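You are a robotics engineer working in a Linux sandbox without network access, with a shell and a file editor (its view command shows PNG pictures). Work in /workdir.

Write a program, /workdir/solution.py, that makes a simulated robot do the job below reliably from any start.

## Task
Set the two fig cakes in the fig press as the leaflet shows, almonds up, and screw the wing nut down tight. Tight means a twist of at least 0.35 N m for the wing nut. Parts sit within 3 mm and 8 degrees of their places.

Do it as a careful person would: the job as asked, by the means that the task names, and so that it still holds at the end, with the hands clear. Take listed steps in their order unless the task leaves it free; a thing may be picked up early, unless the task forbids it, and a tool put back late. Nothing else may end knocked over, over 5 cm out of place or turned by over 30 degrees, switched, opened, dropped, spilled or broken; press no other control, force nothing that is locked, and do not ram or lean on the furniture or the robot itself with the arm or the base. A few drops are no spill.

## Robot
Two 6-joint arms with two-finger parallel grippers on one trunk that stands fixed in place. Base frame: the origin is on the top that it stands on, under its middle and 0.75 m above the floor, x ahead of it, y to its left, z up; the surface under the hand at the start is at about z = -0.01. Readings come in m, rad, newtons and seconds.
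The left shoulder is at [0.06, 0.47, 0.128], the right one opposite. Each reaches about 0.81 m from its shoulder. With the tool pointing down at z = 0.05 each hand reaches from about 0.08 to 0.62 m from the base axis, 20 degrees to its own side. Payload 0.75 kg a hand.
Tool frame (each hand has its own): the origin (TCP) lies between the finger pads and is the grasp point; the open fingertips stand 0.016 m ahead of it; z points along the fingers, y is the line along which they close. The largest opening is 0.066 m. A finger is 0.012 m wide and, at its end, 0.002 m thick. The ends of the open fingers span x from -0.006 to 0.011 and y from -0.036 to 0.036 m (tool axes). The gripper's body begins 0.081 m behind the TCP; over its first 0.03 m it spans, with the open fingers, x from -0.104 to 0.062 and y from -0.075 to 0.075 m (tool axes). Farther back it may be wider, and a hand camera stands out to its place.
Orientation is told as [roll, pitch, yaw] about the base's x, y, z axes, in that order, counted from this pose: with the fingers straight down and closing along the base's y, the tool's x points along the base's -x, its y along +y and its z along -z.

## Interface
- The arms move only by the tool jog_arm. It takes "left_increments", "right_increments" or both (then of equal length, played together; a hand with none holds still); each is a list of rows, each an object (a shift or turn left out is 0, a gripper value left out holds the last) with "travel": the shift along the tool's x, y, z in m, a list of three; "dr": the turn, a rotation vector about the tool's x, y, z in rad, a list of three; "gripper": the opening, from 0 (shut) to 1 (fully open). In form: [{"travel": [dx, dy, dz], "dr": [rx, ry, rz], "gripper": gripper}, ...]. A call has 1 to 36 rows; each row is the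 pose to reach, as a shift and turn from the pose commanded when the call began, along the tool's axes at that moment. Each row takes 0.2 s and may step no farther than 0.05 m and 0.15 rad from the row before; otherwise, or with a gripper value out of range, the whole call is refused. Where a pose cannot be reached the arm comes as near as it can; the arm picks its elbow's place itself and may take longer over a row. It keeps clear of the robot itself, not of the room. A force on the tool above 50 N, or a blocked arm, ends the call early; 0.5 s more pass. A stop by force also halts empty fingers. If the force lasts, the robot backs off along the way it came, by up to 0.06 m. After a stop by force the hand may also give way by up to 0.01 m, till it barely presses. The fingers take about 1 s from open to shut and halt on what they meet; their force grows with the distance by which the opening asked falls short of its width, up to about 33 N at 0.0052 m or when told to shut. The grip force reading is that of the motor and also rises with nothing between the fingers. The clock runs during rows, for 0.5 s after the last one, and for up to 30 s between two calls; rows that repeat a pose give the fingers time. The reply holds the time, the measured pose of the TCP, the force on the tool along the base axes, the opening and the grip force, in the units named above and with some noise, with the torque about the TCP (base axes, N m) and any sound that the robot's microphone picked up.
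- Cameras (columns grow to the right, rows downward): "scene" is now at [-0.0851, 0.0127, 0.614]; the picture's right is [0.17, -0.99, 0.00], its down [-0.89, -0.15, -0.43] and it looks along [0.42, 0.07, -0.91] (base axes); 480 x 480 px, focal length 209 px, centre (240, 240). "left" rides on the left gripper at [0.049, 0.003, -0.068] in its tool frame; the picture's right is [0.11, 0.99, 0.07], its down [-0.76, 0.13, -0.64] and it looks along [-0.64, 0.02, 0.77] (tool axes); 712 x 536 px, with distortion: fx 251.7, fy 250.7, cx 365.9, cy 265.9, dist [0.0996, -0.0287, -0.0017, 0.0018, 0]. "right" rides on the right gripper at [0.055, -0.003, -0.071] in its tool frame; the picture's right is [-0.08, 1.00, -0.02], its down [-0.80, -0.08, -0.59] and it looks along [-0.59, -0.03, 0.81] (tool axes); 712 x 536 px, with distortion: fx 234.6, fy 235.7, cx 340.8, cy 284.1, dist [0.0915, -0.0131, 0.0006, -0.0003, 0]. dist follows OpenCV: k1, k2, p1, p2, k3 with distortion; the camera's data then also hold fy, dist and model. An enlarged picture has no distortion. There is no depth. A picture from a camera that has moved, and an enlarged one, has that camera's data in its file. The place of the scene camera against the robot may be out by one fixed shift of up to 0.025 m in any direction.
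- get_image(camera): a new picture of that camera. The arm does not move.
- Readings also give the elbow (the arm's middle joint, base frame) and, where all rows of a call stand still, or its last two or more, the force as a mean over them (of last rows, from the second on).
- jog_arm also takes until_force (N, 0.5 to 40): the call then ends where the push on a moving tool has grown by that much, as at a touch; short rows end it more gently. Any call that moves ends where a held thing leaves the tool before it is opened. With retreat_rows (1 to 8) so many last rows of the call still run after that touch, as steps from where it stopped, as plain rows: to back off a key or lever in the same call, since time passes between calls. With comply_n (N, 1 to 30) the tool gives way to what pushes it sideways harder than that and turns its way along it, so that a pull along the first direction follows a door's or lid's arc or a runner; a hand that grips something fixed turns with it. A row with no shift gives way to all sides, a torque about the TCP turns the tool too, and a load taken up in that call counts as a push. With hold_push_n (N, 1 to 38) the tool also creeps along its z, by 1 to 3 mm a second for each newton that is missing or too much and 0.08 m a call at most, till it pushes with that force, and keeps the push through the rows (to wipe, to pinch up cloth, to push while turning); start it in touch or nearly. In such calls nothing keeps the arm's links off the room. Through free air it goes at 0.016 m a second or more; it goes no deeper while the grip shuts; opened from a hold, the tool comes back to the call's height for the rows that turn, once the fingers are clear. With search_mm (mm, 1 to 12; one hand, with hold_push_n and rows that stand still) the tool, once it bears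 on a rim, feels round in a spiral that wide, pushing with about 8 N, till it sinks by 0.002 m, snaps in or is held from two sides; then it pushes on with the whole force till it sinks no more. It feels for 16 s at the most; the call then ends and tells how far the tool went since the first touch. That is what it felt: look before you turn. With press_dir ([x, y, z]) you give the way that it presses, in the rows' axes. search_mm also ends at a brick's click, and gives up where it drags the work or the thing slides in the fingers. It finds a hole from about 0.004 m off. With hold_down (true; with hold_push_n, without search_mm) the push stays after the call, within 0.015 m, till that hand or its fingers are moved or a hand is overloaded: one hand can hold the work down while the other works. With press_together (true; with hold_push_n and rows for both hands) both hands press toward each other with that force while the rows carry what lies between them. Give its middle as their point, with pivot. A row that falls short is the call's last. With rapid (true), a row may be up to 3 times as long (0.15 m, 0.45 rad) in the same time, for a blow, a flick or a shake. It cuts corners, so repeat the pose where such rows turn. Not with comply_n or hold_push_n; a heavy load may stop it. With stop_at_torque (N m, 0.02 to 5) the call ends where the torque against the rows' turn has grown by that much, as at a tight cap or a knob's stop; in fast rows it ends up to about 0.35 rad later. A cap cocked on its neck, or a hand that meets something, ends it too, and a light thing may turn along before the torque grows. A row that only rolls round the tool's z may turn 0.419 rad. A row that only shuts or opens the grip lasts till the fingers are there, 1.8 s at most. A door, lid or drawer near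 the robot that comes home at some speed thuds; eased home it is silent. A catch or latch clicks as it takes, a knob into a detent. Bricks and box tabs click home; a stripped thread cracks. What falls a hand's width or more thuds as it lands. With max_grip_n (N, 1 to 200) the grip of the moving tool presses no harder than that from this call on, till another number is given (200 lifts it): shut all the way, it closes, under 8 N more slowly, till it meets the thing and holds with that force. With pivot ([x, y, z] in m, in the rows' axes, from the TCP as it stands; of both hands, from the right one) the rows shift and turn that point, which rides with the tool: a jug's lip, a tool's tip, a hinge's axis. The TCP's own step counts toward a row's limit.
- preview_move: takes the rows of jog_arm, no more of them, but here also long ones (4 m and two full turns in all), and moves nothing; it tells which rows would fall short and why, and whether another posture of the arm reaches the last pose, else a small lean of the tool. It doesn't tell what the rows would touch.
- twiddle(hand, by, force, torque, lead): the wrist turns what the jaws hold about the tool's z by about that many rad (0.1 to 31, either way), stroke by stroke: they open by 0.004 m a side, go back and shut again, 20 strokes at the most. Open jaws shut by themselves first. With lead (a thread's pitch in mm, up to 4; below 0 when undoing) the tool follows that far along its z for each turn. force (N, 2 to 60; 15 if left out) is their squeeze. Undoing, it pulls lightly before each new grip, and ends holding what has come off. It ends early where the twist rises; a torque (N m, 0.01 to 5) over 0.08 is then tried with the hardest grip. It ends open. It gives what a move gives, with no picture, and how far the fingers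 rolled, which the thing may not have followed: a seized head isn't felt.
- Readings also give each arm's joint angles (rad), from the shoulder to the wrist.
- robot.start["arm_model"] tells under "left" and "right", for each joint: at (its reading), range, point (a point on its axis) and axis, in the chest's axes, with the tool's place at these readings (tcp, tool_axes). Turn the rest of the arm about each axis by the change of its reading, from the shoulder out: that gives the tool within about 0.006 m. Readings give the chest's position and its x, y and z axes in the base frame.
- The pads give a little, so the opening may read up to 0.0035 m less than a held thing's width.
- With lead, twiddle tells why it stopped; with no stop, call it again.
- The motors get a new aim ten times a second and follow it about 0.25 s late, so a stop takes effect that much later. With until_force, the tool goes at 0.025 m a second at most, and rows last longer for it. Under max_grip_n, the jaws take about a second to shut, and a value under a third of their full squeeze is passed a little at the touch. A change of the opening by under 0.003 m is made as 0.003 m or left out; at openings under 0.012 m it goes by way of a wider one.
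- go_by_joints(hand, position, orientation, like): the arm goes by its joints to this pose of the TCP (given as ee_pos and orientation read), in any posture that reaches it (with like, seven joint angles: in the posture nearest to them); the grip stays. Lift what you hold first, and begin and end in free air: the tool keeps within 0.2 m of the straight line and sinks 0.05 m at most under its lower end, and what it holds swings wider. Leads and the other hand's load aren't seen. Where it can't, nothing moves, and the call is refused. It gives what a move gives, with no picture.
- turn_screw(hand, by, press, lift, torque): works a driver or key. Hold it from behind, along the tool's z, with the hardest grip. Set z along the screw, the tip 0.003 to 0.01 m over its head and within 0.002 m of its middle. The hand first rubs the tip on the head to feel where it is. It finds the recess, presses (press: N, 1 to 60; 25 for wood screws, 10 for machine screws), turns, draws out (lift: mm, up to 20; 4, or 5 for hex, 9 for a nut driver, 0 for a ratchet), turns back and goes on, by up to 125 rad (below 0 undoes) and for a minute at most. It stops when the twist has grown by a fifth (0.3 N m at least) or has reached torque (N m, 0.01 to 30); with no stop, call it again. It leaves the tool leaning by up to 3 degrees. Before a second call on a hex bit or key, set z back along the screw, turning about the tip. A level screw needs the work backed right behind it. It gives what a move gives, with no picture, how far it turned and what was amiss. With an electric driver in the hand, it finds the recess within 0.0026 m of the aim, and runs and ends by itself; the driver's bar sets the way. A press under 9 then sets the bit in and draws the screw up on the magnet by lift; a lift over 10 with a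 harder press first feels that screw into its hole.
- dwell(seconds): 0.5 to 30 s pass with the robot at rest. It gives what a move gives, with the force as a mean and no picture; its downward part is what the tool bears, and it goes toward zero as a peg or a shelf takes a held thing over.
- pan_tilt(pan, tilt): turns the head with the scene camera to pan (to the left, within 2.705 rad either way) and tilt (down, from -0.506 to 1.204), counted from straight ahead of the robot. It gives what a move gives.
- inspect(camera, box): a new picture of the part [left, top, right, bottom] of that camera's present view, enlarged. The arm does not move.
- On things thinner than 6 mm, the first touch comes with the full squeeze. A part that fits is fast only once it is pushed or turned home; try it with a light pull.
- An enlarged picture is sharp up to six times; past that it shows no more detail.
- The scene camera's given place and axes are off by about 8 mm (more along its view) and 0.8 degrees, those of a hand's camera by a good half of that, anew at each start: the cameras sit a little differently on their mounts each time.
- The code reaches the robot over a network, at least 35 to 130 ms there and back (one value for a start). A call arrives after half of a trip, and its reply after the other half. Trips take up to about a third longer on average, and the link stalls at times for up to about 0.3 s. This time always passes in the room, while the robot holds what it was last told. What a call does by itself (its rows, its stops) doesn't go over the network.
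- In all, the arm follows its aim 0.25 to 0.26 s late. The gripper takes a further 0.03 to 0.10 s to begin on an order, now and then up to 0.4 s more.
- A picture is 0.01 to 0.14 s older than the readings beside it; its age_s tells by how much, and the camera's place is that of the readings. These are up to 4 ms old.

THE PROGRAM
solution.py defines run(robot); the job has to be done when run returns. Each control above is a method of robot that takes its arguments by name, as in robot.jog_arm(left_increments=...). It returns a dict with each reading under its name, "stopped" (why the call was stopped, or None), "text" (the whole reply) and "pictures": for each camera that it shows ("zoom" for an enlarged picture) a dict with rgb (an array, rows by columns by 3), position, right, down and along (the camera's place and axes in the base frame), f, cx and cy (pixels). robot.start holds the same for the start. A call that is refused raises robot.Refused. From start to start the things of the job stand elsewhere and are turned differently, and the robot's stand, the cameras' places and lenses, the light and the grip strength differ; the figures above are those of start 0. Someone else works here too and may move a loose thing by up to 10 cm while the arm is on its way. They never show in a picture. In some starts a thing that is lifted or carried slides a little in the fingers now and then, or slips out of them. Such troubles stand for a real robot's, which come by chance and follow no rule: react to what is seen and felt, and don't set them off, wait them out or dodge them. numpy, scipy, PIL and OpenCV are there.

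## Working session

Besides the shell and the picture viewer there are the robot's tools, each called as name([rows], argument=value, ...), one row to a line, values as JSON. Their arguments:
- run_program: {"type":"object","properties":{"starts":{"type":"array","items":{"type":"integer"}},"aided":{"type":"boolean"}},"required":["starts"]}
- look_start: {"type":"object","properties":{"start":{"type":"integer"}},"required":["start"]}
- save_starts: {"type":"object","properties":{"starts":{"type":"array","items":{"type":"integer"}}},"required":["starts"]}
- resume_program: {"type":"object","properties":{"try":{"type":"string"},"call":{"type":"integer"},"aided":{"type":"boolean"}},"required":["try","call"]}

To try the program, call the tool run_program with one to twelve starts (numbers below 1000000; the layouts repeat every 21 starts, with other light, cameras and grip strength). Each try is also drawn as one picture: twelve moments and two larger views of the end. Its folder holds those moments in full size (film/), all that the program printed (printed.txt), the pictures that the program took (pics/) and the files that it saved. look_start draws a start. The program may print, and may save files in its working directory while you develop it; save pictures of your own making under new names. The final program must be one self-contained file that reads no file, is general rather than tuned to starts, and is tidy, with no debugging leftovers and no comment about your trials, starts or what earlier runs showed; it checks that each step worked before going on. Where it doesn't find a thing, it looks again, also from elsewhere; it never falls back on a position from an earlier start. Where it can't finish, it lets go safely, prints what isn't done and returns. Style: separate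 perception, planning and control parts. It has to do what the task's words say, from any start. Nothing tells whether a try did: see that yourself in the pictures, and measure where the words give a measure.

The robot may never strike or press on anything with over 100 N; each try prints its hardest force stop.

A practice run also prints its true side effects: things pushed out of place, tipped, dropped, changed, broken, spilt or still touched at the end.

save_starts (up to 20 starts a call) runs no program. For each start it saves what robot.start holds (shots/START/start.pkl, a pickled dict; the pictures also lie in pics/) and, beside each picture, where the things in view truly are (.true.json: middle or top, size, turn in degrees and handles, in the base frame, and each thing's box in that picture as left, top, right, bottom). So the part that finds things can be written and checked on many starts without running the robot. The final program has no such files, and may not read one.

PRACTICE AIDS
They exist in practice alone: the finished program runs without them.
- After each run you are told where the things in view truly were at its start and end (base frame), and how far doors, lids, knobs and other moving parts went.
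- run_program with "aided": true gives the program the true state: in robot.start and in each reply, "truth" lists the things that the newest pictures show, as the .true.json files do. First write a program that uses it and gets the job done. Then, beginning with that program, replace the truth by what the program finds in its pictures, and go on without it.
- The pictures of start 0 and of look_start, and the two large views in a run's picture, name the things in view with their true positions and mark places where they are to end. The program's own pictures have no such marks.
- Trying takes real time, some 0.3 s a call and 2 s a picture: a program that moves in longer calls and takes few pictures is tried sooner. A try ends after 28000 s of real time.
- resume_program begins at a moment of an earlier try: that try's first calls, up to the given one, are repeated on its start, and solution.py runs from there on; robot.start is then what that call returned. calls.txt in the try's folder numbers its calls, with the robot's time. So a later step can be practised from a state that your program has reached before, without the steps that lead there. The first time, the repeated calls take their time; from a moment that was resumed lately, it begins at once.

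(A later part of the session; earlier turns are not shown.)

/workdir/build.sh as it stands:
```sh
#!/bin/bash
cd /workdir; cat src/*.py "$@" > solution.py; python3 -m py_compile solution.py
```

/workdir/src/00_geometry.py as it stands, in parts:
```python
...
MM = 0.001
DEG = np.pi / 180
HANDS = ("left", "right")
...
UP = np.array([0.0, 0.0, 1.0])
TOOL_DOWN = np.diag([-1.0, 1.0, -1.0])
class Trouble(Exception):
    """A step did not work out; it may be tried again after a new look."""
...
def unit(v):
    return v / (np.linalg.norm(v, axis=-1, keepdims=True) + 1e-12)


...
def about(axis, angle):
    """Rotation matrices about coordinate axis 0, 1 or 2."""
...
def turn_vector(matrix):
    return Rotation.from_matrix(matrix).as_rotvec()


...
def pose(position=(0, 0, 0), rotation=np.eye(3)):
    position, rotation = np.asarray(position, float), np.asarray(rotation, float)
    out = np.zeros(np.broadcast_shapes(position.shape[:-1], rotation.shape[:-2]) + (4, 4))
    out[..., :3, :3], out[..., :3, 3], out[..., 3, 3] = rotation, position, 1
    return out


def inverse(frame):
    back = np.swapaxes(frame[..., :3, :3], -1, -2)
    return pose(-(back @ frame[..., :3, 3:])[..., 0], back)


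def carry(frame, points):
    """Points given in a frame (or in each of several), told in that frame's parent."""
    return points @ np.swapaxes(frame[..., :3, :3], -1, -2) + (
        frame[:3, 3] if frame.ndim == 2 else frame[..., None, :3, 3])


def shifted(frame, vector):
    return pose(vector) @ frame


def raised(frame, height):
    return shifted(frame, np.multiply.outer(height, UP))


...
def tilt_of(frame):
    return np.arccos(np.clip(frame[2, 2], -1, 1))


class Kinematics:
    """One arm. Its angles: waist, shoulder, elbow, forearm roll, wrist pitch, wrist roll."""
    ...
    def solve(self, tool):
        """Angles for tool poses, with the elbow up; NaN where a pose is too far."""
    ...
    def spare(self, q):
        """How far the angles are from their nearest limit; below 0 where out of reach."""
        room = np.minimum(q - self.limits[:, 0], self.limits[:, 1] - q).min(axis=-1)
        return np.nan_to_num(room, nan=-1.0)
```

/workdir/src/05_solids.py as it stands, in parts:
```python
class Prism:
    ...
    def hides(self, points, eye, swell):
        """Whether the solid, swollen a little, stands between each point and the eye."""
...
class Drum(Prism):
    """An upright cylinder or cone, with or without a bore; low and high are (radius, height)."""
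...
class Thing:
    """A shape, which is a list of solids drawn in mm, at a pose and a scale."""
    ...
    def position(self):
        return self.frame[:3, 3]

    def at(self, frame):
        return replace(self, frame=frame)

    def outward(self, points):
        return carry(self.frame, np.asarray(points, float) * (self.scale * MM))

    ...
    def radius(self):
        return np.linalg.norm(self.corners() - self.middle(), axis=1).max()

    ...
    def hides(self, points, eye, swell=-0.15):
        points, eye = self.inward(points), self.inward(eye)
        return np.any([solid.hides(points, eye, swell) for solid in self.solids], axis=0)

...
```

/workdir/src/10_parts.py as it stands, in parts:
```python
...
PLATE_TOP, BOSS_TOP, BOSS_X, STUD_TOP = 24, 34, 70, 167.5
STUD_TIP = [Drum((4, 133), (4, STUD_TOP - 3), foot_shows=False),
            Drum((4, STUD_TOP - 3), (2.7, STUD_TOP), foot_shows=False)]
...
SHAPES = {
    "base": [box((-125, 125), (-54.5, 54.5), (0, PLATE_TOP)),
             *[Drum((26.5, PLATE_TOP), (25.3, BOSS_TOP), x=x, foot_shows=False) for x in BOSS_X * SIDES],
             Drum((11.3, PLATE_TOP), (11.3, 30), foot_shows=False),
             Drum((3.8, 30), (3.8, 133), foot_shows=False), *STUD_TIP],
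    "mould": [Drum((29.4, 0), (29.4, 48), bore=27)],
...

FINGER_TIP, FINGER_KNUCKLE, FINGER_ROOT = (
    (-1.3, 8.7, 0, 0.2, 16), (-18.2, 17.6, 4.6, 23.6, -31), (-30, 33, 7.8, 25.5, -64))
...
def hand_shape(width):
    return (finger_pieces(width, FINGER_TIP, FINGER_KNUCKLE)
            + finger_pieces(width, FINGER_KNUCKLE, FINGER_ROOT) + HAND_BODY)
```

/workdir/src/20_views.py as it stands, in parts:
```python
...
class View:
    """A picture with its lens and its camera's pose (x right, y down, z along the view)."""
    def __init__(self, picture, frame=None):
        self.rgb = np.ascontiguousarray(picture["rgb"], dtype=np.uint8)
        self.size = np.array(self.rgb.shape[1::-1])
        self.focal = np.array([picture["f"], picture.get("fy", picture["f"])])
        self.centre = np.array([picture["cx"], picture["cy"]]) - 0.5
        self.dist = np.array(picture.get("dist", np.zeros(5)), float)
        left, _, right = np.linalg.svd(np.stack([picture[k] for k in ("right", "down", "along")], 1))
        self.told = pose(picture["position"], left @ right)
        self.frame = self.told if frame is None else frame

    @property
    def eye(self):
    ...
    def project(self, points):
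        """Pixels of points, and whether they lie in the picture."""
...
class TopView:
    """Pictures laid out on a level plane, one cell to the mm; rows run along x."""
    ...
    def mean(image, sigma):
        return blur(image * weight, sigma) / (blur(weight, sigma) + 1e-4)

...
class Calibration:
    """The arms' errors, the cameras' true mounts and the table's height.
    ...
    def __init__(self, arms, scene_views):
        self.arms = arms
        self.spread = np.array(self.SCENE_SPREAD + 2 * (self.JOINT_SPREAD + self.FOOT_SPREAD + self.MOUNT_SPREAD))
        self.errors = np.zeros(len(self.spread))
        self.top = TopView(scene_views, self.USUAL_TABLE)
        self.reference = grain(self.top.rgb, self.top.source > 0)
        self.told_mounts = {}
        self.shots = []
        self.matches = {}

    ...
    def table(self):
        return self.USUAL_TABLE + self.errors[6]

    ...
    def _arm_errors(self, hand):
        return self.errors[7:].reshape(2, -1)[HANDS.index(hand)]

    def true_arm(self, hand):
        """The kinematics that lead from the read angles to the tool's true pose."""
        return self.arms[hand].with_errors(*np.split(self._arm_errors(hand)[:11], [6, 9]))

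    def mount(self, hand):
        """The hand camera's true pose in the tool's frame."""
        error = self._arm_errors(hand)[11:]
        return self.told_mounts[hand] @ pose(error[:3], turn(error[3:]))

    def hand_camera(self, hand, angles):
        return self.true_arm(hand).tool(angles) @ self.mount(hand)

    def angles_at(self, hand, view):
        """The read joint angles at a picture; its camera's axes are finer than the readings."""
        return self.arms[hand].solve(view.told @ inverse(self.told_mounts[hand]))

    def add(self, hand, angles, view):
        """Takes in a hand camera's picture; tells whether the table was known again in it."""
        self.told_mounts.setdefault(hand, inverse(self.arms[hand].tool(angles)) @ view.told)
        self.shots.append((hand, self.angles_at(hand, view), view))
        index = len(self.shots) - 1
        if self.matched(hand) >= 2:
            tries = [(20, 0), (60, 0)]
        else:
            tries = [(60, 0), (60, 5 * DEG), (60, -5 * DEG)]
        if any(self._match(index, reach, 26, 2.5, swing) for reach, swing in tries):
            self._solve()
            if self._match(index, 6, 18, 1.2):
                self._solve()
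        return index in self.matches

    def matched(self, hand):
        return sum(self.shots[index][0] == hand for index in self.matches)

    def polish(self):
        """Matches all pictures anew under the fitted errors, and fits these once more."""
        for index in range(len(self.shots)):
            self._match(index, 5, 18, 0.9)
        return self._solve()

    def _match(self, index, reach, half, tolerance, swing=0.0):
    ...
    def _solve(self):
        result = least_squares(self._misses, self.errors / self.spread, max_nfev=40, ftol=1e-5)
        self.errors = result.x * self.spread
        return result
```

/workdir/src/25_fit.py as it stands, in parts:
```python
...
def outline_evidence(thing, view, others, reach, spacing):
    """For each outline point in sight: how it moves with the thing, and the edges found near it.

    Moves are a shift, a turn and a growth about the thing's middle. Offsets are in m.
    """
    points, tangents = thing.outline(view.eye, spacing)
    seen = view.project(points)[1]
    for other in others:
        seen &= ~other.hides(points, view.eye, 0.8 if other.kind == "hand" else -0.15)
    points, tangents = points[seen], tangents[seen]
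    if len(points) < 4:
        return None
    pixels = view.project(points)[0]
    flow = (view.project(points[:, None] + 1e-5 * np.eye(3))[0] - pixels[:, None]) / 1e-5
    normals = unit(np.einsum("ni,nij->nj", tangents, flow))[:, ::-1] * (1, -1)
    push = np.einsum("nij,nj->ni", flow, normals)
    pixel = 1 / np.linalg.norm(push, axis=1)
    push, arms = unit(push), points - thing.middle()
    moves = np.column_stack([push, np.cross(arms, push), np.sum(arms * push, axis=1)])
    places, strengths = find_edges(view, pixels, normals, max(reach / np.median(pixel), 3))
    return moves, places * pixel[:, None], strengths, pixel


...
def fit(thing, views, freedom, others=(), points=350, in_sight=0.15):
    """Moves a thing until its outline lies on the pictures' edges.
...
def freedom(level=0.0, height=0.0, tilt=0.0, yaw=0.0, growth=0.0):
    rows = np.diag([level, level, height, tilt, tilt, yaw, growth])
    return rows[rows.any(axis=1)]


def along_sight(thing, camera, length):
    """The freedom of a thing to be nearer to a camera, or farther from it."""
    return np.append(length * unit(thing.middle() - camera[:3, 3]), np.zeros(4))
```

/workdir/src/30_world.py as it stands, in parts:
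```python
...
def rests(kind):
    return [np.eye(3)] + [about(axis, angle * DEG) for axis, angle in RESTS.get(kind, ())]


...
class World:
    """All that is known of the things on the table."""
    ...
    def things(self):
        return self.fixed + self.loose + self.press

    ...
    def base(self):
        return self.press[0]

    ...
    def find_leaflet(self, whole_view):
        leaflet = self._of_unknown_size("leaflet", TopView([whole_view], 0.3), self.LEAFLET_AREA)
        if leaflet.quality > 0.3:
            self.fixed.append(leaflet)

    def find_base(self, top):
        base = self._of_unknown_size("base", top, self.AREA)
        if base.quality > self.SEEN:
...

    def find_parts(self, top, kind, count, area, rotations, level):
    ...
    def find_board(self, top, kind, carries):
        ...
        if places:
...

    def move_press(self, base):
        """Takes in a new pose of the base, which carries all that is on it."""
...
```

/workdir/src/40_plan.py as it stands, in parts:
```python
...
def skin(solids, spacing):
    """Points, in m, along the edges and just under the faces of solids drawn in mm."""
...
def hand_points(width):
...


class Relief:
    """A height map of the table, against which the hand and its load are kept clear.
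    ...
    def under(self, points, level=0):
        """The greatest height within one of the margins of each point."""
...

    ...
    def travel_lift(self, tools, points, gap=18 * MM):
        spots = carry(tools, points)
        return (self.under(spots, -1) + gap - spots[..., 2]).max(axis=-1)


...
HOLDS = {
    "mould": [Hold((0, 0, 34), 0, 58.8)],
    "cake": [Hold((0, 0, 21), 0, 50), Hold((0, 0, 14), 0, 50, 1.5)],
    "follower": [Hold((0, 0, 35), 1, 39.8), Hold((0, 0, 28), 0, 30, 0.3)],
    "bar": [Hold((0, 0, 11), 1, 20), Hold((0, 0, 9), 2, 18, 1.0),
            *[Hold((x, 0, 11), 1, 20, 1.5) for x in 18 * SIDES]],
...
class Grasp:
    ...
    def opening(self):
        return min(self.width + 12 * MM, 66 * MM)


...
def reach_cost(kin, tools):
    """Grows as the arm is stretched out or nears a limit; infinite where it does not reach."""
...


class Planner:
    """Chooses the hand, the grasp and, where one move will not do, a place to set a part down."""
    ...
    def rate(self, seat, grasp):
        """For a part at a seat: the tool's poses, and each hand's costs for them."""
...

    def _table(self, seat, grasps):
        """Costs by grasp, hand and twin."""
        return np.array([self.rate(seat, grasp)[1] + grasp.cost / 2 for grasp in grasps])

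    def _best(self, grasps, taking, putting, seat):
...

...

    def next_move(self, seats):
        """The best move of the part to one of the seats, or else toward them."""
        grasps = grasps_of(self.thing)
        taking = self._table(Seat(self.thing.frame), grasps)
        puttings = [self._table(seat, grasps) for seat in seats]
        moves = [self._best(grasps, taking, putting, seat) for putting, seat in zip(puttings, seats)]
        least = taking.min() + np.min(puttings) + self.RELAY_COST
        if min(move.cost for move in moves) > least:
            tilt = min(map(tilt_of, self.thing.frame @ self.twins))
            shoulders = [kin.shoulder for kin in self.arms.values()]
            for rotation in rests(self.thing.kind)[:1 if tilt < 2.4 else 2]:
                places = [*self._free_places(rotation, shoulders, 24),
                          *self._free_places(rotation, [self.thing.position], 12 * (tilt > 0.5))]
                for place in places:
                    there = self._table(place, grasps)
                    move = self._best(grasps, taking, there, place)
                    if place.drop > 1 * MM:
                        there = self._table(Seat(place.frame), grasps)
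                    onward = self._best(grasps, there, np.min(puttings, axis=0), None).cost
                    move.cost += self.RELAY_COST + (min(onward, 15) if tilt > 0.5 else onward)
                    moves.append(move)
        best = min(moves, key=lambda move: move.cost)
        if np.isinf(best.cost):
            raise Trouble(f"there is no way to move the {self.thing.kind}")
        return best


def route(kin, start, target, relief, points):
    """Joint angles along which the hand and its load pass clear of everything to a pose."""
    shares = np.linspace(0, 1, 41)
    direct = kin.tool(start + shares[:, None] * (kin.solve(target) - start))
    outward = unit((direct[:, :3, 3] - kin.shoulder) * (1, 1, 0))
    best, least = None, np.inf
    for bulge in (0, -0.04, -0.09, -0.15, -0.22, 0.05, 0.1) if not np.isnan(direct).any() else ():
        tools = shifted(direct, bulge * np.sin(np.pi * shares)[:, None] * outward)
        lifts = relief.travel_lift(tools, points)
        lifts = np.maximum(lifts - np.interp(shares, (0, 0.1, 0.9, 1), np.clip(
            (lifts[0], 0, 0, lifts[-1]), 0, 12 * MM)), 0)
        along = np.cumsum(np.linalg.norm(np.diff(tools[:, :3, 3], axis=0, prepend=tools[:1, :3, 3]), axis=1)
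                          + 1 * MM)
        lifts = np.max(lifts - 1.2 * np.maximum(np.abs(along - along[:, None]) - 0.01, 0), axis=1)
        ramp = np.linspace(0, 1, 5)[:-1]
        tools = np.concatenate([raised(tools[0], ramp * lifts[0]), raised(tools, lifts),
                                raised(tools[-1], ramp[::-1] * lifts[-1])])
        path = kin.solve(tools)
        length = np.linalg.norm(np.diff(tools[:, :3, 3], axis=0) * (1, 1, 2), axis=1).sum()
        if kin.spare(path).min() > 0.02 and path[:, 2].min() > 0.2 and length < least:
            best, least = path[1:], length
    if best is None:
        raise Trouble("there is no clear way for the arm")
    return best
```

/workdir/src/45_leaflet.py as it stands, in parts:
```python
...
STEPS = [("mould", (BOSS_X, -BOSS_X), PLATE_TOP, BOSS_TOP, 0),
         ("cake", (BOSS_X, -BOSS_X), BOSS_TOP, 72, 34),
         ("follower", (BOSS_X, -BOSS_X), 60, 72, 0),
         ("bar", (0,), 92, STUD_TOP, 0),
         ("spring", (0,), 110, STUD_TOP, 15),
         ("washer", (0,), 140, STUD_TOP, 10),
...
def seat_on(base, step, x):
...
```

```bash
cd /workdir && python3 - <<'E'
p='src/40_plan.py'; s=open(p).read()
s=s.replace('''        lifts = relief.travel_lift(tools, points)
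        lifts = np.maximum(lifts - np.interp(shares, (0, 0.1, 0.9, 1), np.clip(
            (lifts[0], 0, 0, lifts[-1]), 0, 12 * MM)), 0)
''','''        lifts = relief.travel_lift(tools, points)
''')
s=s.replace('''        ramp = np.linspace(0, 1, 5)[:-1]
        tools = np.concatenate([raised(tools[0], ramp * lifts[0]), raised(tools, lifts),
                                raised(tools[-1], ramp[::-1] * lifts[-1])])
''','''        last = relief.travel_lift(target, points)
        tools = np.concatenate([raised(tools[0], np.linspace(0, lifts[0], 5)), raised(tools, lifts),
                                raised(target, np.linspace(lifts[-1], last, 5))])
''')
s=s.replace('pass clear of everything to a pose."""','pass clear of everything to a pose,\n    or to the lowest clear place over it."""')
s=s.replace("return (self.under(spots, -1) + gap - spots[..., 2]).max(axis=-1)","return (self.under(spots, -1) + gap - spots[..., 2]).max(axis=-1, initial=0)")
s=s.replace("def next_move(self, seats):\n        \"\"\"The best move of the part to one of the seats, or else toward them.\"\"\"","def next_move(self, seat, hands=HANDS):\n        \"\"\"The best move of the part to its seat, or else toward it, by one of some hands.\"\"\"")
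s=s.replace('''        puttings = [self._table(seat, grasps) for seat in seats]
        moves = [self._best(grasps, taking, putting, seat) for putting, seat in zip(puttings, seats)]
        least = taking.min() + np.min(puttings) + self.RELAY_COST
        if min(move.cost for move in moves) > least:
''','''        taking[:, [hand not in hands for hand in HANDS]] = np.inf
        putting = self._table(seat, grasps)
        moves = [self._best(grasps, taking, putting, seat)]
        if moves[0].cost > taking.min() + putting.min() + self.RELAY_COST:
''').replace("np.min(puttings, axis=0)","putting")
s=s.replace('''    def _table(self''','''    def best_tool(self, hand, seat, grasp):
        """The best pose of a hand to leave the part at a seat."""
        tools, costs = self.rate(seat, grasp)
        costs = costs[HANDS.index(hand)]
        if np.isinf(costs.min()):
            raise Trouble(f"the {self.thing.kind} cannot be set down as it is held")
        return tools[costs.argmin()]

    def _table(self''')
s+='''def viewpoints(kin, tool, camera, thing, riders, others, relief, points):
    """Two clear poses near a tool pose from which its camera sees a thing well, at an angle.

    The camera is given in the tool's frame, as are the riders: the hand and its load.
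    """
    tools = shifted(tool, np.mgrid[-0.075:0.08:0.025, -0.075:0.08:0.025, 0:1].reshape(3, -1).T)
    tools = raised(tools, relief.travel_lift(tools, points))
    tools = tools[np.isfinite(reach_cost(kin, tools))]
    if len(tools) < 2:
        raise Trouble(f"there is no place from which to look at the {thing.kind}")
    eyes, scores = (tools @ camera.frame)[:, :3, 3], []
    for option, eye in zip(tools, eyes):
        outline = thing.outline(eye, thing.radius() / MM / 6)[0]
        local = carry(inverse(option), outline)
        pixels, seen = camera.project(local)
        seen &= np.all((pixels > 25) & (pixels < camera.size - 25), axis=1)
        for rider in riders:
            seen &= ~rider.hides(local, camera.eye, 4.0)
        for other in others:
            seen &= ~other.hides(outline, eye)
        detour = np.linalg.norm((option - tool)[:2, 3])
        scores.append(seen.mean() ** 2 / (np.linalg.norm(eye - thing.middle()) + 0.5 * detour))
    sights = unit(eyes - thing.middle())
    angles = np.minimum(np.linalg.norm(sights - sights[:, None], axis=-1), 0.45)
    pair = np.unravel_index(np.argmax(np.outer(scores, scores) * angles), angles.shape)
    return sorted(tools[list(pair)], key=lambda option: -np.linalg.norm((option - tool)[:3, 3]))


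'''
open(p,'w').write(s)
p='src/20_views.py'; s=open(p).read()
s=s.replace('''        """Matches all pictures anew under the fitted errors, and fits these once more."""
        for index in range(len(self.shots)):
            self._match(index, 5, 18, 0.9)
        return self._solve()
''','''        """Pins each camera's place by its open fingers, matches all pictures anew, and fits again."""
        fingers = Thing("fingers", hand_shape(OPENING)[:2], pose())
        for number, hand in enumerate(HANDS):
            views = [view for owner, _, view in self.shots if owner == hand][:4]
            for view in views:
                view.frame = self.mount(hand)
            seen = fit(fingers, views, freedom(level=1 * MM, height=1 * MM))
            if seen.quality > 0.3:
                self.mounts[hand] = shifted(self.mount(hand), -seen.position)
                self._arm_errors(hand)[11:] = 0
                self.spread[7:].reshape(2, -1)[number, 11:14] = 0.15 * MM
        self._solve()
        for index in range(len(self.shots)):
            self._match(index, 5, 18, 0.9)
        self._solve()
''')
s=s.replace("self.told_mounts = {}","self.told_mounts, self.mounts = {}, {}").replace("return self.told_mounts[hand] @ pose(error","return self.mounts[hand] @ pose(error")
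s=s.replace("        self.shots.append((hand,","        self.mounts.setdefault(hand, self.told_mounts[hand])\n        self.shots.append((hand,")
s=s.replace("        self.errors = result.x * self.spread\n        return result\n","        self.errors = result.x * self.spread\n")
open(p,'w').write(s)
p='src/10_parts.py'; s=open(p).read()
s=s.replace("FINGER_TIP, FINGER_KNUCKLE, FINGER_ROOT = (","OPENING = 66 * MM\nFINGER_TIP, FINGER_KNUCKLE, FINGER_ROOT = (")
s=s.replace("Drum((4, 133), (4, STUD_TOP - 3)","Drum((4, 148), (4, STUD_TOP - 3)").replace("(3.8, 133)","(3.9, 148)")
open(p,'w').write(s)
E
sed -i 's/12 \* MM, 66 \* MM)/12 * MM, OPENING)/' src/40_plan.py
cat > src/50_control.py <<'E'
# ======================================================================================
# Control: one arm
# ======================================================================================

class Arm:
    """Moves one arm to true poses, making up for its errors, its sag and its friction.

    Each joint is aimed past its wanted angle by its sag and, in the way that it moves, its
    friction. What error the readings still show is trimmed out: in height by the whole arm,
    sideways by the wrist alone, whose joints stick least.
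    """

    MOST_ROWS = 36
    HELD_UP = 2.8 * MM

    def __init__(self, robot, hand):
        self.robot, self.hand = robot, hand
        self.told = self.kin = Kinematics(robot.start["arm_model"][hand], robot.start["chest position"])
        self.load = None
        self.parked = False
        self._read(robot.start)
        self._start_afresh()

    def _read(self, reply):
        self.reply = reply
        rotation = Rotation.from_euler("xyz", self.reading("orientation")).as_matrix() @ TOOL_DOWN
        self.angles = self.told.solve(pose(self.reading("ee_pos"), rotation))

    def _start_afresh(self):
        self.wanted = self.aim = self.angles
        self.way, self.wrist_trim, self.height_trim = np.zeros(6), np.zeros(6), 0.0

    def reading(self, name):
        return np.array(self.reply[f"{self.hand}_{name}"])

    @property
    def tool(self):
        return self.kin.tool(self.angles)

    @property
    def goal(self):
        """The true pose that the tool was last sent to."""
        return self.kin.tool(self.wanted)

    @property
    def width(self):
        return float(self.reading("grip_width"))

    def riders(self):
        """The hand and its load, in the tool's frame."""
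        return [Thing("hand", hand_shape(self.width), pose())] + [self.load] * (self.load is not None)

    def points(self):
        """Points all over the hand and its load, in the tool's frame."""
        return np.vstack([hand_points(self.width)] + [
            load.outward(skin(load.solids, 12) / MM) for load in self.riders()[1:]])

    def _aim_for(self, wanted):
        self.way = np.clip(self.way + (wanted - self.wanted) / 0.002, -1, 1)
        self.wanted = wanted
        tool = self.told.tool(wanted)
        lever = np.linalg.norm((tool[:3, 3] - 0.15 * tool[:3, 2] - self.told.shoulder)[:2])
        sag = np.array([0, -38 * lever, -10, 0, 0, 0]) * 1e-3
        friction = np.array([2, 26 * lever, 5, 0.5, 1.5, 1.5]) * 1e-3
        trimmed = self.told.solve(raised(tool, self.height_trim))
        trimmed = wanted if np.isnan(trimmed).any() else trimmed
        return trimmed + sag + self.way * friction + self.wrist_trim

    def _call(self, control, **arguments):
        try:
            self._read(getattr(self.robot, control)(**arguments))
        except self.robot.Refused as refusal:
            raise Trouble(f"the {self.hand} arm refused: {refusal}") from refusal

    def _jog(self, rows, **options):
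        self._call("jog_arm", **{f"{self.hand}_increments": rows}, **options)

    def play(self, path, **options):
        """Runs through joint angles, one to a row; tells why the call was stopped, if it was."""
        begin, self.parked = inverse(self.told.tool(self.aim)), False
        aims = np.array([self._aim_for(wanted) for wanted in path])
        self._jog([{"travel": step[:3, 3].tolist(), "dr": turn_vector(step[:3, :3]).tolist()}
                   for step in begin @ self.told.tool(aims)], **options)
        self.aim = aims[-1]
        if self.reply["stopped"]:
            self._start_afresh()
        return self.reply["stopped"]

    def jump(self, target):
        """Goes through free air by the robot's own planner; after that the aim is known exactly."""
        self._start_afresh()
        self.aim = self._aim_for(self.kin.solve(target))
        told = self.told.tool(self.aim)
        orientation = Rotation.from_matrix(told[:3, :3] @ TOOL_DOWN).as_euler("xyz")
        self._call("go_by_joints", hand=self.hand, position=told[:3, 3].tolist(),
                   orientation=orientation.tolist())

    def follow(self, path, pace=0.03):
        """Goes along a list of joint angles, easing in and out; pace is the longest row."""
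        path = np.vstack([self.wanted, path])
        tools = self.kin.tool(path)
        steps = inverse(tools[:-1]) @ tools[1:]
        effort = np.maximum(np.linalg.norm(steps[:, :3, 3], axis=1) / pace,
                            np.linalg.norm(turn_vector(steps[:, :3, :3]), axis=1) / 0.11)
        along = np.concatenate([[0], np.cumsum(effort + 1e-9)])
        calls = int(along[-1] // (self.MOST_ROWS - 4)) + 1
        for begin, end in itertools.pairwise(np.linspace(0, along[-1], calls + 1)):
            count = int(np.ceil(end - begin + min(2, end - begin)))
            speed = np.minimum(np.minimum(np.arange(count), np.arange(count)[::-1]) + 1, 3)
            marks = begin + (end - begin) * np.cumsum(speed) / speed.sum()
            stopped = self.play(np.stack([np.interp(marks, along, column) for column in path.T], axis=1))
            if stopped or np.linalg.norm(self.miss()) > 25 * MM:
                self._start_afresh()
                raise Trouble(f"the {self.hand} arm was stopped: {stopped or 'it fell short'}")

    def swing(self, target):
        """Turns all joints evenly until the tool is at a pose."""
        self.follow(np.linspace(self.wanted, self.kin.solve(target), 13)[1:], pace=0.035)

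    def slide(self, target, pace=0.012):
        """Goes straight to a pose."""
        step = inverse(self.goal) @ target
        shares = np.linspace(0, 1, 13)[1:, None]
        turns = Rotation.from_rotvec(shares * turn_vector(step[:3, :3])).as_matrix()
        path = self.kin.solve(self.goal @ pose(shares * step[:3, 3], turns))
        if self.kin.spare(path).min() < 0:
            raise Trouble(f"the {self.hand} arm does not reach")
        self.follow(path, pace)

    def miss(self):
        return self.goal[:3, 3] - self.tool[:3, 3]

    def trim(self, sideways=0.7, upward=0.7):
        """Takes a share of the present miss into the aim of the moves to come."""
        swings = (self.kin.tool(self.angles + 1e-4 * np.eye(6)[3:5])[:, :3, 3] - self.tool[:3, 3]) / 1e-4
        change = np.linalg.solve(np.vstack([swings, UP]).T, self.miss() * (sideways, sideways, upward))
        self.wrist_trim[3:5] = np.clip(self.wrist_trim[3:5] + change[:2], -0.03, 0.03)
        self.height_trim = np.clip(self.height_trim + change[2], -15 * MM, 15 * MM)

    def approach(self, target, free, within=0.5 * MM):
        """Comes down to a pose in ever shorter steps, trimming after each.

        Above the height `free` over the pose nothing can be in the way; below, it feels for that.
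        """
        gap = max(self.goal[2, 3] - target[2, 3], free + 10 * MM)
        self.slide(raised(target, gap))
        for _ in range(60):
            guarded = gap <= free + 1e-6
            aligned = np.linalg.norm(self.miss()[:2]) < within
            if not guarded:
                gap = max(free, gap - np.clip((gap - free) / 2, 4 * MM, 25 * MM))
            else:
                gap = max(0, gap - (4 * MM if aligned or gap > 7 * MM else 1 * MM))
            self.slide(raised(target, gap))
            if guarded and -self.miss()[2] > self.HELD_UP + 1 * MM:
                raise Trouble(f"something is in the way of the {self.hand} hand")
            self.trim()
            if gap == 0:
                return

    def press_down(self, target, gentle=0.0):
        """Sinks toward a pose until it is there or is held up; tells how high over it the tool is."""
        start = self.goal[2, 3] - target[2, 3]
        gap = start
        while gap > 0:
            gap = max(0, gap - (2 * MM if start - gap < gentle else 4 * MM))
            self.slide(raised(target, gap))
            if -self.miss()[2] > self.HELD_UP:
                break
            self.trim(sideways=0.4, upward=0.2 * (abs(self.miss()[2]) < 1.2 * MM))
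        return self.tool[2, 3] - target[2, 3]

    def rise(self, height):
        """Goes straight up, in short steps at first."""
        start = self.goal
        for gap in (*[gap for gap in np.array([3, 7, 13, 22]) * MM if gap < height], height):
            self.slide(raised(start, gap))
            self.trim(sideways=0.5, upward=0.3)

    def rest(self):
        self._call("dwell", seconds=0.5)

    def open_to(self, width):
        self._jog([{"gripper": float(np.clip(width / OPENING, 0, 1))}] * 2)
        self.load = None

    def grip(self, force):
        self._jog([{"gripper": 0.0}] * 4, max_grip_n=force)


E
cat > src/55_cameras.py <<'E'
# ======================================================================================
# Control: taking pictures
# ======================================================================================

class Cameras:
    """Takes pictures and, once there is a calibration, gives them their cameras' true poses."""

    TILE = 100

    def __init__(self, robot):
        self.robot = robot
        self.calibration = None
        self.lenses = {}

    def picture(self, camera):
        self.lenses[camera] = self.robot.get_image(camera=camera)["pictures"][camera]
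        return View(self.lenses[camera])

    def _enlarged(self, camera, box):
        return View(self.robot.inspect(camera=camera, box=[int(edge) for edge in box])["pictures"]["zoom"])

    def scene_tiles(self, area):
        """Enlarged pictures of the scene camera that together cover an area of the table."""
        whole = View(self.lenses["scene"], self.calibration and self.calibration.scene_camera)
        pixels = whole.project(np.array(list(itertools.product(*np.transpose(area), (-0.01, 0.04)))))[0]
        low, high = np.maximum(pixels.min(axis=0), 0), np.minimum(pixels.max(axis=0), whole.size)
        starts = [np.linspace(a, b - self.TILE, int((b - a - 6) // (self.TILE - 6)) + 1)
                  for a, b in zip(low, high)]
        corners = np.clip(list(itertools.product(*starts)), 0, whole.size - self.TILE).astype(int)
        ground = whole.project(np.mgrid[(*(slice(a, b, 30j) for a, b in np.transpose(area)),
                                         slice(-0.01, 0.04, 2j))].reshape(3, -1).T)[0]
        tiles = [self._enlarged("scene", [*corner, *corner + self.TILE]) for corner in corners
                 if np.all((ground > corner) & (ground < corner + self.TILE), axis=1).any()]
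        return self.from_scene(tiles)

    def from_scene(self, views):
        for view in views if self.calibration else ():
            view.frame = self.calibration.scene_camera
        return views

    def on_hand(self, hand):
        """A hand's camera, in the tool's frame."""
        return View(self.lenses[hand], self.calibration.mount(hand))

    def close_up(self, arm, points, border):
        """An enlarged picture, by an arm's camera, of some points and a border around them."""
        arm.rest()
        camera = self.on_hand(arm.hand)
        around = border * np.vstack([camera.frame[:3, :2].T, -camera.frame[:3, :2].T])
        pixels = camera.project((carry(inverse(arm.tool), points)[:, None] + around).reshape(-1, 3))[0]
        low, high = np.clip([pixels.min(axis=0), pixels.max(axis=0)], 0, camera.size)
        half = camera.size * max(np.max((high - low) / camera.size), 1 / 6) / 2
        middle = np.clip((low + high) / 2, half, camera.size - half)
        view = self._enlarged(arm.hand, [*middle - half, *middle + half])
        view.frame = self.calibration.hand_camera(arm.hand, self.calibration.angles_at(arm.hand, view))
        return view


E
cat > src/60_skills.py <<'E'
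# ======================================================================================
# Control: looking at, taking and leaving parts
# ======================================================================================

GRIP_FORCES = {"mould": 25, "cake": 4.5, "follower": 25, "bar": 200, "spring": 20, "washer": 20, "nut": 25}

# Postures for the calibration: bearing from the shoulder toward the middle (degrees), distance
# (m), and the tool's turn, lean and roll (degrees).
CALIBRATION_POSTURES = [(65, 0.3, 0, -20, 0), (75, 0.46, 0, 0, 0), (55, 0.42, 70, -10, -10),
                        (75, 0.36, 150, 0, 0), (60, 0.22, 60, 10, -15), (80, 0.25, -40, 20, 15),
                        (55, 0.34, -90, -20, 0), (70, 0.47, -160, -20, 0), (70, 0.5, -60, 5, 15)]


class Worker:
    """Both arms, the cameras and what is known of the table."""

    def __init__(self, robot):
        self.arms = {hand: Arm(robot, hand) for hand in HANDS}
        self.cameras = Cameras(robot)
        self.world = None

    def planner(self, thing):
        return Planner(self.world, {hand: arm.kin for hand, arm in self.arms.items()}, thing)

    def park(self, arm):
        if arm.parked:
            return
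        home = pose(arm.kin.shoulder * (1, 1, 0) + (0.18, 0, 0.33), TOOL_DOWN)
        if self.world:
            self.travel(arm, home)
        else:
            out = (arm.tool[:3, 3] - arm.kin.shoulder) * (1, 1, 0)
            back = min(0.3 - np.linalg.norm(out), 0) * unit(out)
            arm.slide(raised(shifted(arm.tool, back), 0.33 - arm.tool[2, 3]), pace=0.03)
        arm.jump(home)
        arm.parked = True

    def take_turn(self, hand):
        """Gets the other arm out of the way."""
        for arm in self.arms.values():
            if arm.hand != hand:
                self.park(arm)
        return self.arms[hand]

    def travel(self, arm, tool, relief=None):
        arm.wrist_trim[:], arm.height_trim = 0, max(arm.height_trim, 0)
        arm.follow(route(arm.kin, arm.wanted, tool, relief or Relief(self.world), arm.points()))

    def calibrate(self, tiles):
        calibration = Calibration({hand: arm.told for hand, arm in self.arms.items()}, tiles)
        for hand, arm in self.arms.items():
            side = np.sign(arm.kin.shoulder[1])
            arm.open_to(OPENING)
            for bearing, distance, spin, lean, roll in CALIBRATION_POSTURES:
                facing = about(2, -side * bearing * DEG)
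                leaning = about(2, side * spin * DEG) @ about(0, side * roll * DEG) @ about(1, -lean * DEG)
                arm.swing(pose(arm.kin.shoulder * (1, 1, 0) + facing @ (distance, 0, 0.24),
                               facing @ leaning @ TOOL_DOWN))
                arm.rest()
                calibration.add(hand, arm.angles, self.cameras.picture(hand))
            self.park(arm)
            if calibration.matched(hand) < 5:
                raise Trouble(f"the {hand} hand's camera could not be calibrated")
        calibration.polish()
        self.cameras.calibration = calibration
        for hand, arm in self.arms.items():
            arm.kin = calibration.true_arm(hand)
        return calibration.table

    def neighbours(self, thing):
        return [other for other in self.world.things if other is not thing and other.kind in (*HOLDS, "base")
                and np.linalg.norm(other.middle() - thing.middle()) < 0.2]

    def look(self, arm, thing, tool, border=12 * MM, count=2):
        """Pictures of a thing from places near a tool pose."""
        relief, views = Relief(self.world), []
        for place in viewpoints(arm.kin, tool, self.cameras.on_hand(arm.hand), thing, arm.riders(),
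                                self.neighbours(thing), relief, arm.points())[-count:]:
            self.travel(arm, place, relief)
            views.append(self.cameras.close_up(arm, thing.corners(), border))
            views[-1].riders = [rider.at(arm.tool @ rider.frame) for rider in arm.riders()]
        return views

    def refit(self, thing, views, doubt, least=0.35):
        """The thing as pictures show it; the doubt is widened once if it does not fit at first."""
        found = fit(thing, views, doubt, self.neighbours(thing))
        if found.quality < least + 0.1:
            found = max(found, fit(thing, views, 2.5 * doubt, self.neighbours(thing)), key=lambda t: t.quality)
        if found.quality < least:
            raise Trouble(f"the {thing.kind} is not where it was expected")
        return found

    def see_load(self, arm):
        """Finds how the load sits in the fingers now."""
        view = self.cameras.close_up(arm, carry(arm.tool, arm.load.corners()), 10 * MM)
        view.frame = self.cameras.calibration.mount(arm.hand)
        view.riders = arm.riders()[:1]
        doubt = np.diag([1 * MM, 0.3 * MM, 0.6 * MM, 0.5 * DEG, 2 * DEG, 0.7 * DEG, 0])[:6]
        found = fit(arm.load, [view], doubt)
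        slipped = fit(arm.load, [view], doubt * [[4], [1], [8], [2], [6], [2]])
        if slipped.quality > found.quality + 0.04:
            found = fit(slipped, [view], doubt)
        if found.quality < 0.3:
            raise Trouble(f"the {found.kind} is not seen in the {arm.hand} hand")
        arm.load = found

    def take(self, arm, thing, grasp):
        tool = thing.frame @ grasp.frame
        over = thing.corners()[:, 2].max() - carry(tool, hand_points(grasp.opening))[:, 2].min()
        self.travel(arm, raised(tool, over + 15 * MM))
        arm.open_to(grasp.opening)
        arm.approach(tool, free=over + 3 * MM)
        arm.grip(GRIP_FORCES[thing.kind])
        if not -5 * MM < arm.width - grasp.width < 3 * MM:
            arm.open_to(grasp.opening)
            raise Trouble(f"the fingers did not close on the {thing.kind}")
        arm.load = thing.at(shifted(inverse(arm.tool) @ thing.frame, (0, -(inverse(arm.tool) @ tool)[1, 3], 0)))
        self.world.loose.remove(thing)
        arm.rise(20 * MM)
        self.see_load(arm)

    def tool_for(self, arm, seat):
        """The tool's pose that leaves the load at a seat."""
        load = arm.load.at(seat.frame)
        roomy = replace(seat, drop=seat.drop + 2 * MM)
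        return self.planner(load).best_tool(arm.hand, roomy, Grasp(inverse(arm.load.frame), arm.width))

    def let_go(self, arm):
        """Opens the fingers, and tells where the load then is."""
        thing = arm.load.at(arm.tool @ arm.load.frame)
        if arm.miss()[2] < -1.5 * MM:
            arm.height_trim -= arm.miss()[2] + 0.5 * MM
            arm.slide(arm.goal)
        arm.open_to(min(arm.width + 13 * MM, OPENING))
        self.world.loose.append(thing)
        arm.rise(25 * MM)
        return thing

    def set_down(self, arm, seat):
        """Leaves the load on the table."""
        self.travel(arm, raised(self.tool_for(arm, seat), 20 * MM))
        self.see_load(arm)
        tool = self.tool_for(arm, seat)
        self.travel(arm, raised(tool, 20 * MM))
        arm.approach(raised(tool, 5 * MM), free=3 * MM, within=2 * MM)
        ends_at = arm.load.at(tool @ arm.load.frame)
        fall = ends_at.middle()[2] - arm.load.at(seat.frame).middle()[2]
        arm.press_down(raised(tool, -1.5 * MM * (fall < 0.5 * MM)), gentle=10 * MM)
        self.let_go(arm).frame = raised(ends_at.frame, -fall)


E
cat > src/80_job.py <<'E'
# ======================================================================================
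# The job
# ======================================================================================

# The order in which parts are looked for, and how high over the table they are kept (mm).
STORED_AT = {"bar": 0, "mould": 0, "cake": 10, "follower": 0, "nut": 8, "washer": 20, "spring": 8}


class Job(Worker):
    TRIES = 8

    def prepare(self):
        for arm in self.arms.values():
            self.park(arm)
        whole = self.cameras.picture("scene")
        tiles = self.cameras.scene_tiles(World.AREA)
        self.world = World(self.calibrate(tiles))
        self.cameras.from_scene([whole, *tiles])
        self.world.find_leaflet(whole)
        top = TopView(tiles, self.world.table)
        self.world.find_base(top)
        if not self.world.press:
            raise Trouble("the press was not found")
        for kind, level in STORED_AT.items():
            self.world.find_parts(top, kind, self.missing(kind), World.AREA, rests(kind)[:1], level)
        self.world.find_board(top, "fig board", ["cake"])
        self.world.find_board(top, "peg board", ["spring", "washer", "nut"])

    def missing(self, kind):
        needed = sum(len(places) for name, places, *_ in STEPS if name == kind)
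        return needed - sum(thing.kind == kind for thing in self.world.things)

    def locate(self, arm, thing, tool):
        doubt = np.vstack([freedom(level=2 * MM, height=1 * MM, yaw=3 * DEG),
                           along_sight(thing, self.cameras.calibration.scene_camera, 4 * MM)])
        arm.open_to(OPENING)
        thing.frame = self.refit(thing, self.look(arm, thing, raised(tool, 45 * MM), 20 * MM), doubt).frame

    def aim_at_seat(self, arm, step, x):
        """Looks at what will guide the load, and tells the seat as this arm's camera sees it."""
        world, kind = self.world, step[0]
        seat = seat_on(world.base, step, x)
        tool = raised(self.tool_for(arm, replace(seat, drop=max(seat.drop, 0))), 20 * MM)
        doubt = freedom(level=1.5 * MM, height=1 * MM)
        if kind == "mould":
            boss = replace(world.base, solids=[SHAPES["base"][1 if x > 0 else 2]])
            views = self.look(arm, boss, tool, 45 * MM)
            world.move_press(self.refit(world.base, views, freedom(1.5 * MM, 1 * MM, yaw=0.5 * DEG)))
            return seat_on(world.base, step, x)
        if x:
            guide = min((thing for thing in world.press if thing.kind == "mould"),
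                        key=lambda thing: np.linalg.norm(thing.position - seat.frame[:3, 3]))
            found = self.refit(guide, self.look(arm, guide, tool), doubt)
            return replace(seat, frame=shifted(seat.frame, found.middle() - world.base.outward((x, 0, 48))))
        tip = replace(world.base, kind="stud", solids=STUD_TIP)
        found = self.refit(tip, self.look(arm, tip, tool), doubt)
        return replace(seat, frame=shifted(seat.frame, found.position - tip.position))

    def insert(self, arm, step, x):
        seat = self.aim_at_seat(arm, step, x)
        for _ in range(2):
            tool = self.tool_for(arm, seat)
            fall = arm.load.at(tool @ arm.load.frame).middle()[2] - arm.load.at(seat.frame).middle()[2]
            entry = raised(tool, seat.entry - fall)
            self.travel(arm, raised(entry, 20 * MM))
            if _ == 0:
                self.see_load(arm)
        arm.approach(raised(entry, 1.5 * MM), free=7 * MM, within=0.4 * MM)
        if step[0] == "nut":
            return self.screw(arm, seat, entry)
        left = arm.press_down(raised(tool, -1.5 * MM * (fall < 0.5 * MM)), gentle=8 * MM)
        if left > 5 * MM:
            raise Trouble(f"the {step[0]} did not go in")
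        thing = self.let_go(arm)
        thing.frame = shifted(thing.frame, thing.at(seat.frame).middle() - thing.middle())
        self.check(arm, thing, seat)

    def check(self, arm, thing, seat):
        self.travel(arm, arm.goal)
        arm.open_to(OPENING)
        found = self.refit(thing, self.look(arm, thing, arm.goal), freedom(1 * MM, 1.5 * MM, 1.5 * DEG, 3 * DEG))
        thing.frame = found.frame
        off = found.middle() - thing.at(seat.frame).middle()
        if np.linalg.norm(off) > 3 * MM:
            raise Trouble(f"the {thing.kind} does not sit in its place")
        self.world.loose.remove(thing)
        self.world.press.append(thing)

    def fill(self, step, x):
        for _ in range(4):
            seat = seat_on(self.world.base, step, x)
            side = np.sign(seat.frame[1, 3] - self.world.base.position[1])
            thing = max((thing for thing in self.world.loose if thing.kind == step[0]),
                        key=lambda thing: side * thing.position[1])
            move = self.planner(thing).next_move(seat)
            arm = self.take_turn(move.hand)
            self.locate(arm, thing, thing.frame @ move.grasp.frame)
            move = self.planner(thing).next_move(seat, [move.hand])
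            self.take(arm, thing, move.grasp)
            if move.seat is seat:
                return self.insert(arm, step, x)
            self.set_down(arm, move.seat)

    def screw(self, arm, seat, entry):
        raise Trouble("stop")

    def work(self):
        self.prepare()
        for step in STEPS:
            for x in step[1]:
                self.fill(step, x)


def run(robot):
    Job(robot).work()
E
python3 - <<'E'
p='/workdir/src/20_views.py'; s=open(p).read()
s=s.replace("        self.frame = self.told if frame is None else frame\n","        self.frame = self.told if frame is None else frame\n        self.riders = []\n")
open(p,'w').write(s)
p='/workdir/src/25_fit.py'; s=open(p).read()
s=s.replace('''    for other in others:
        seen &= ~other.hides(points, view.eye, 0.8 if other.kind == "hand" else -0.15)
''','''    for other in others:
        seen &= ~other.hides(points, view.eye)
    for rider in view.riders:
        seen &= ~rider.hides(points, view.eye, 0.8)
''')
open(p,'w').write(s)
E
cat > exp/debug.py <<'E'


# ---- development harness ----
import pickle, time, sys, traceback, functools
np.set_printoptions(precision=1, suppress=True, linewidth=200)
DBG = dict(n=0, calls=0, depth=0, fits=[], t0=time.time())
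def log(*a): print('%4d' % DBG['calls'], ' ' * DBG['depth'], *a, flush=True)
def dpose(a, b):
    return 'd=%s r=%s' % ((b.middle() - a.middle()) / MM, turn_vector(b.frame[:3, :3] @ a.frame[:3, :3].T) / DEG)
def ddraw(v, t, others):
    im = (255 * (v.rgb[..., ::-1] / 255.) ** 0.8).astype(np.uint8).copy()
    p, _ = t.outline(v.eye, max(1.0, t.radius() / MM / 25)); px, s = v.project(p)
    for o in list(others) + v.riders: s &= ~o.hides(p, v.eye)
    for u in px[s]: cv2.circle(im, tuple(int(x) for x in np.round(u * 16)), 18, (0, 255, 0), -1, cv2.LINE_AA, 4)
    return im
def lean_view(v):
    w = copy.copy(v); w.__dict__.pop('slopes', None); w.rgb = cv2.imencode('.jpg', v.rgb, [1, 95])[1]; return w
def install():
    G = globals(); fit0 = fit
    def fit1(thing, views, freedom, others=(), **k):
        out = fit0(thing, views, freedom, others, **k)
        if views[0].size[0] > 500 and thing.kind != 'fingers' and not k:
            DBG['n'] += 1
            log('fit#%d %s q=%.2f %s' % (DBG['n'], thing.kind, out.quality, dpose(thing, out)))
            cv2.imwrite('f%03d.jpg' % DBG['n'], np.hstack([cv2.resize(ddraw(v, out, [o for o in others if o is not thing]), (712, 536)) for v in views]))
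            DBG['fits'].append((DBG['n'], copy.copy(thing), [lean_view(v) for v in views], freedom, [copy.copy(o) for o in others if o is not thing], copy.copy(out)))
        return out
    G['fit'] = fit1
    def wrap_(cls, name, before=None, after=None):
        if not hasattr(cls, name): return
        f = getattr(cls, name)
        def g(self, *a, **k):
            if before: log(name, before(self, *a, **k))
            DBG['depth'] += 1
            try: r = f(self, *a, **k)
            finally: DBG['depth'] -= 1
            if after: log(name, '->', after(self, r))
            return r
        setattr(cls, name, g)
    TR = []
    def trace(self, r):
        s = ' '.join('%.0f:%.1f/%.1f' % t for t in TR); TR.clear(); return '%s | %s F=%s' % ('' if r is None else np.round(r / MM, 1), s, self.reading('force'))
    s0 = Arm.slide
    def s1(self, *a, **k):
        s0(self, *a, **k); m = self.miss() / MM; TR.append((self.goal[2, 3] / MM, np.hypot(*m[:2]), -m[2]))
    Arm.slide = s1
    for n in ('approach', 'press_down', 'rise', 'wiggle'): wrap_(Arm, n, None, trace)
    wrap_(Arm, 'grip', None, lambda s, r: 'w=%.1f f=%s' % (s.width / MM, s.reading('finger_force')))
    wrap_(Planner, 'next_move', None, lambda s, m: '%s cost %.1f lean %.0f w %.1f to %s' % (m.hand, m.cost, np.degrees(np.arccos(-m.grasp.frame[2, 2])) * np.sign(m.grasp.frame[2, 0]), m.grasp.width / MM, m.seat.frame[:3, 3] / MM))
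    wrap_(Job, 'fill', lambda s, step, x: '======== %s %s  t=%.0f cpu=%.0f' % (step[0], x, time.time() - DBG['t0'], time.process_time()) + checkpoint(s, '%s%d' % (step[0], x)))
    wrap_(Job, 'screw', lambda s, *a: checkpoint(s, 'screw', a))
    wrap_(Job, 'recover', lambda s, *a: 'TROUBLE %r %s' % (sys.exc_info()[1] or a, ' '.join('%.0f:%.1f/%.1f' % t for t in TR)))
    wrap_(Job, 'see_load', None, lambda s, r: [(a.load.middle() / MM, a.load.frame[:3, 2] / DEG, 'w', a.width / MM) for a in s.arms.values() if a.load])
    wrap_(Job, 'aim_at_seat', None, lambda s, r: r.frame[:3, 3] / MM)
    for n in ('prepare', 'survey'):
        wrap_(Job, n, None, lambda s, r: 'scale %.3f table %.1f ' % (s.world.scale, s.world.table / MM) + ', '.join('%s %s t%.0f q%.2f' % (t.kind, np.round(t.middle() / MM).astype(int), tilt_of(t.frame) / DEG, t.quality) for t in s.world.things[3:]))
def checkpoint(job, name, extra=None):
    j = copy.copy(job); j.arms = {h: copy.copy(a) for h, a in job.arms.items()}; j.cameras = copy.copy(job.cameras); j.cameras.robot = None
    for a in j.arms.values(): a.robot = None
    c = j.cameras.calibration = copy.copy(job.cameras.calibration); c.shots = c.matches = c.reference = None
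    c.top = View(dict(job.cameras.lenses['scene'], rgb=np.zeros((2, 2, 3))), c.top.frame)
    import io
    class P(pickle.Pickler):
        def persistent_id(self, o): return o.__name__ if isinstance(o, type) and globals().get(o.__name__) is o else None
    with open('ck_%s.pkl' % name, 'wb') as f: P(f).dump((j, [e for e in extra or () if not isinstance(e, Arm)], DBG['calls']))
    return ''
def ddump(o, name):
    class P(pickle.Pickler):
        def persistent_id(self, o): return o.__name__ if isinstance(o, type) and globals().get(o.__name__) is o else None
    with open(name, 'wb') as f: P(f).dump(o)
def dload(name):
    class U(pickle.Unpickler):
        def persistent_load(self, n): return globals()[n]
    return U(open(name, 'rb')).load()
def restore(robot, name):
    job, extra, DBG['calls'] = dload(name); job.cameras.robot = robot
    for a in job.arms.values(): a.robot = robot
    return job, extra
class Spy:
    def __init__(self, robot): self.r = robot; self.start = robot.start; self.Refused = robot.Refused; self.scene = []
    def __getattr__(self, n):
        def f(**k):
            DBG['calls'] += 1; r = getattr(self.r, n)(**k)
            if k.get('camera') == 'scene':
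                for p in r['pictures'].values(): self.scene.append((DBG['calls'], dict(p, rgb=cv2.imencode('.jpg', np.ascontiguousarray(p['rgb'], dtype=np.uint8), [1, 96])[1])))
            odd = {key: v for key, v in r.items() if v and ('sound' in key or 'heard' in key or key == 'stopped' or 'short' in key)}
            if odd: log('!!', n, odd)
            return r
        return f
def main(robot): run_plain(robot)
run_plain = run
def run(robot):
    out = sys.stdout; sys.stdout = open('out.txt', 'w'); install(); spy = Spy(robot)
    try: main(spy)
    except Exception: traceback.print_exc(file=sys.stdout)
    finally:
        log('end t=%.0f cpu=%.0f' % (time.time() - DBG['t0'], time.process_time())); ddump((DBG['fits'], spy.scene), 'fits.pkl'); sys.stdout = out
        print(''.join(l[:160].rstrip() + '\n' for l in open('out.txt').readlines()[-3:]))
E
./build.sh exp/debug.py && echo ok
```

```text
ok
```

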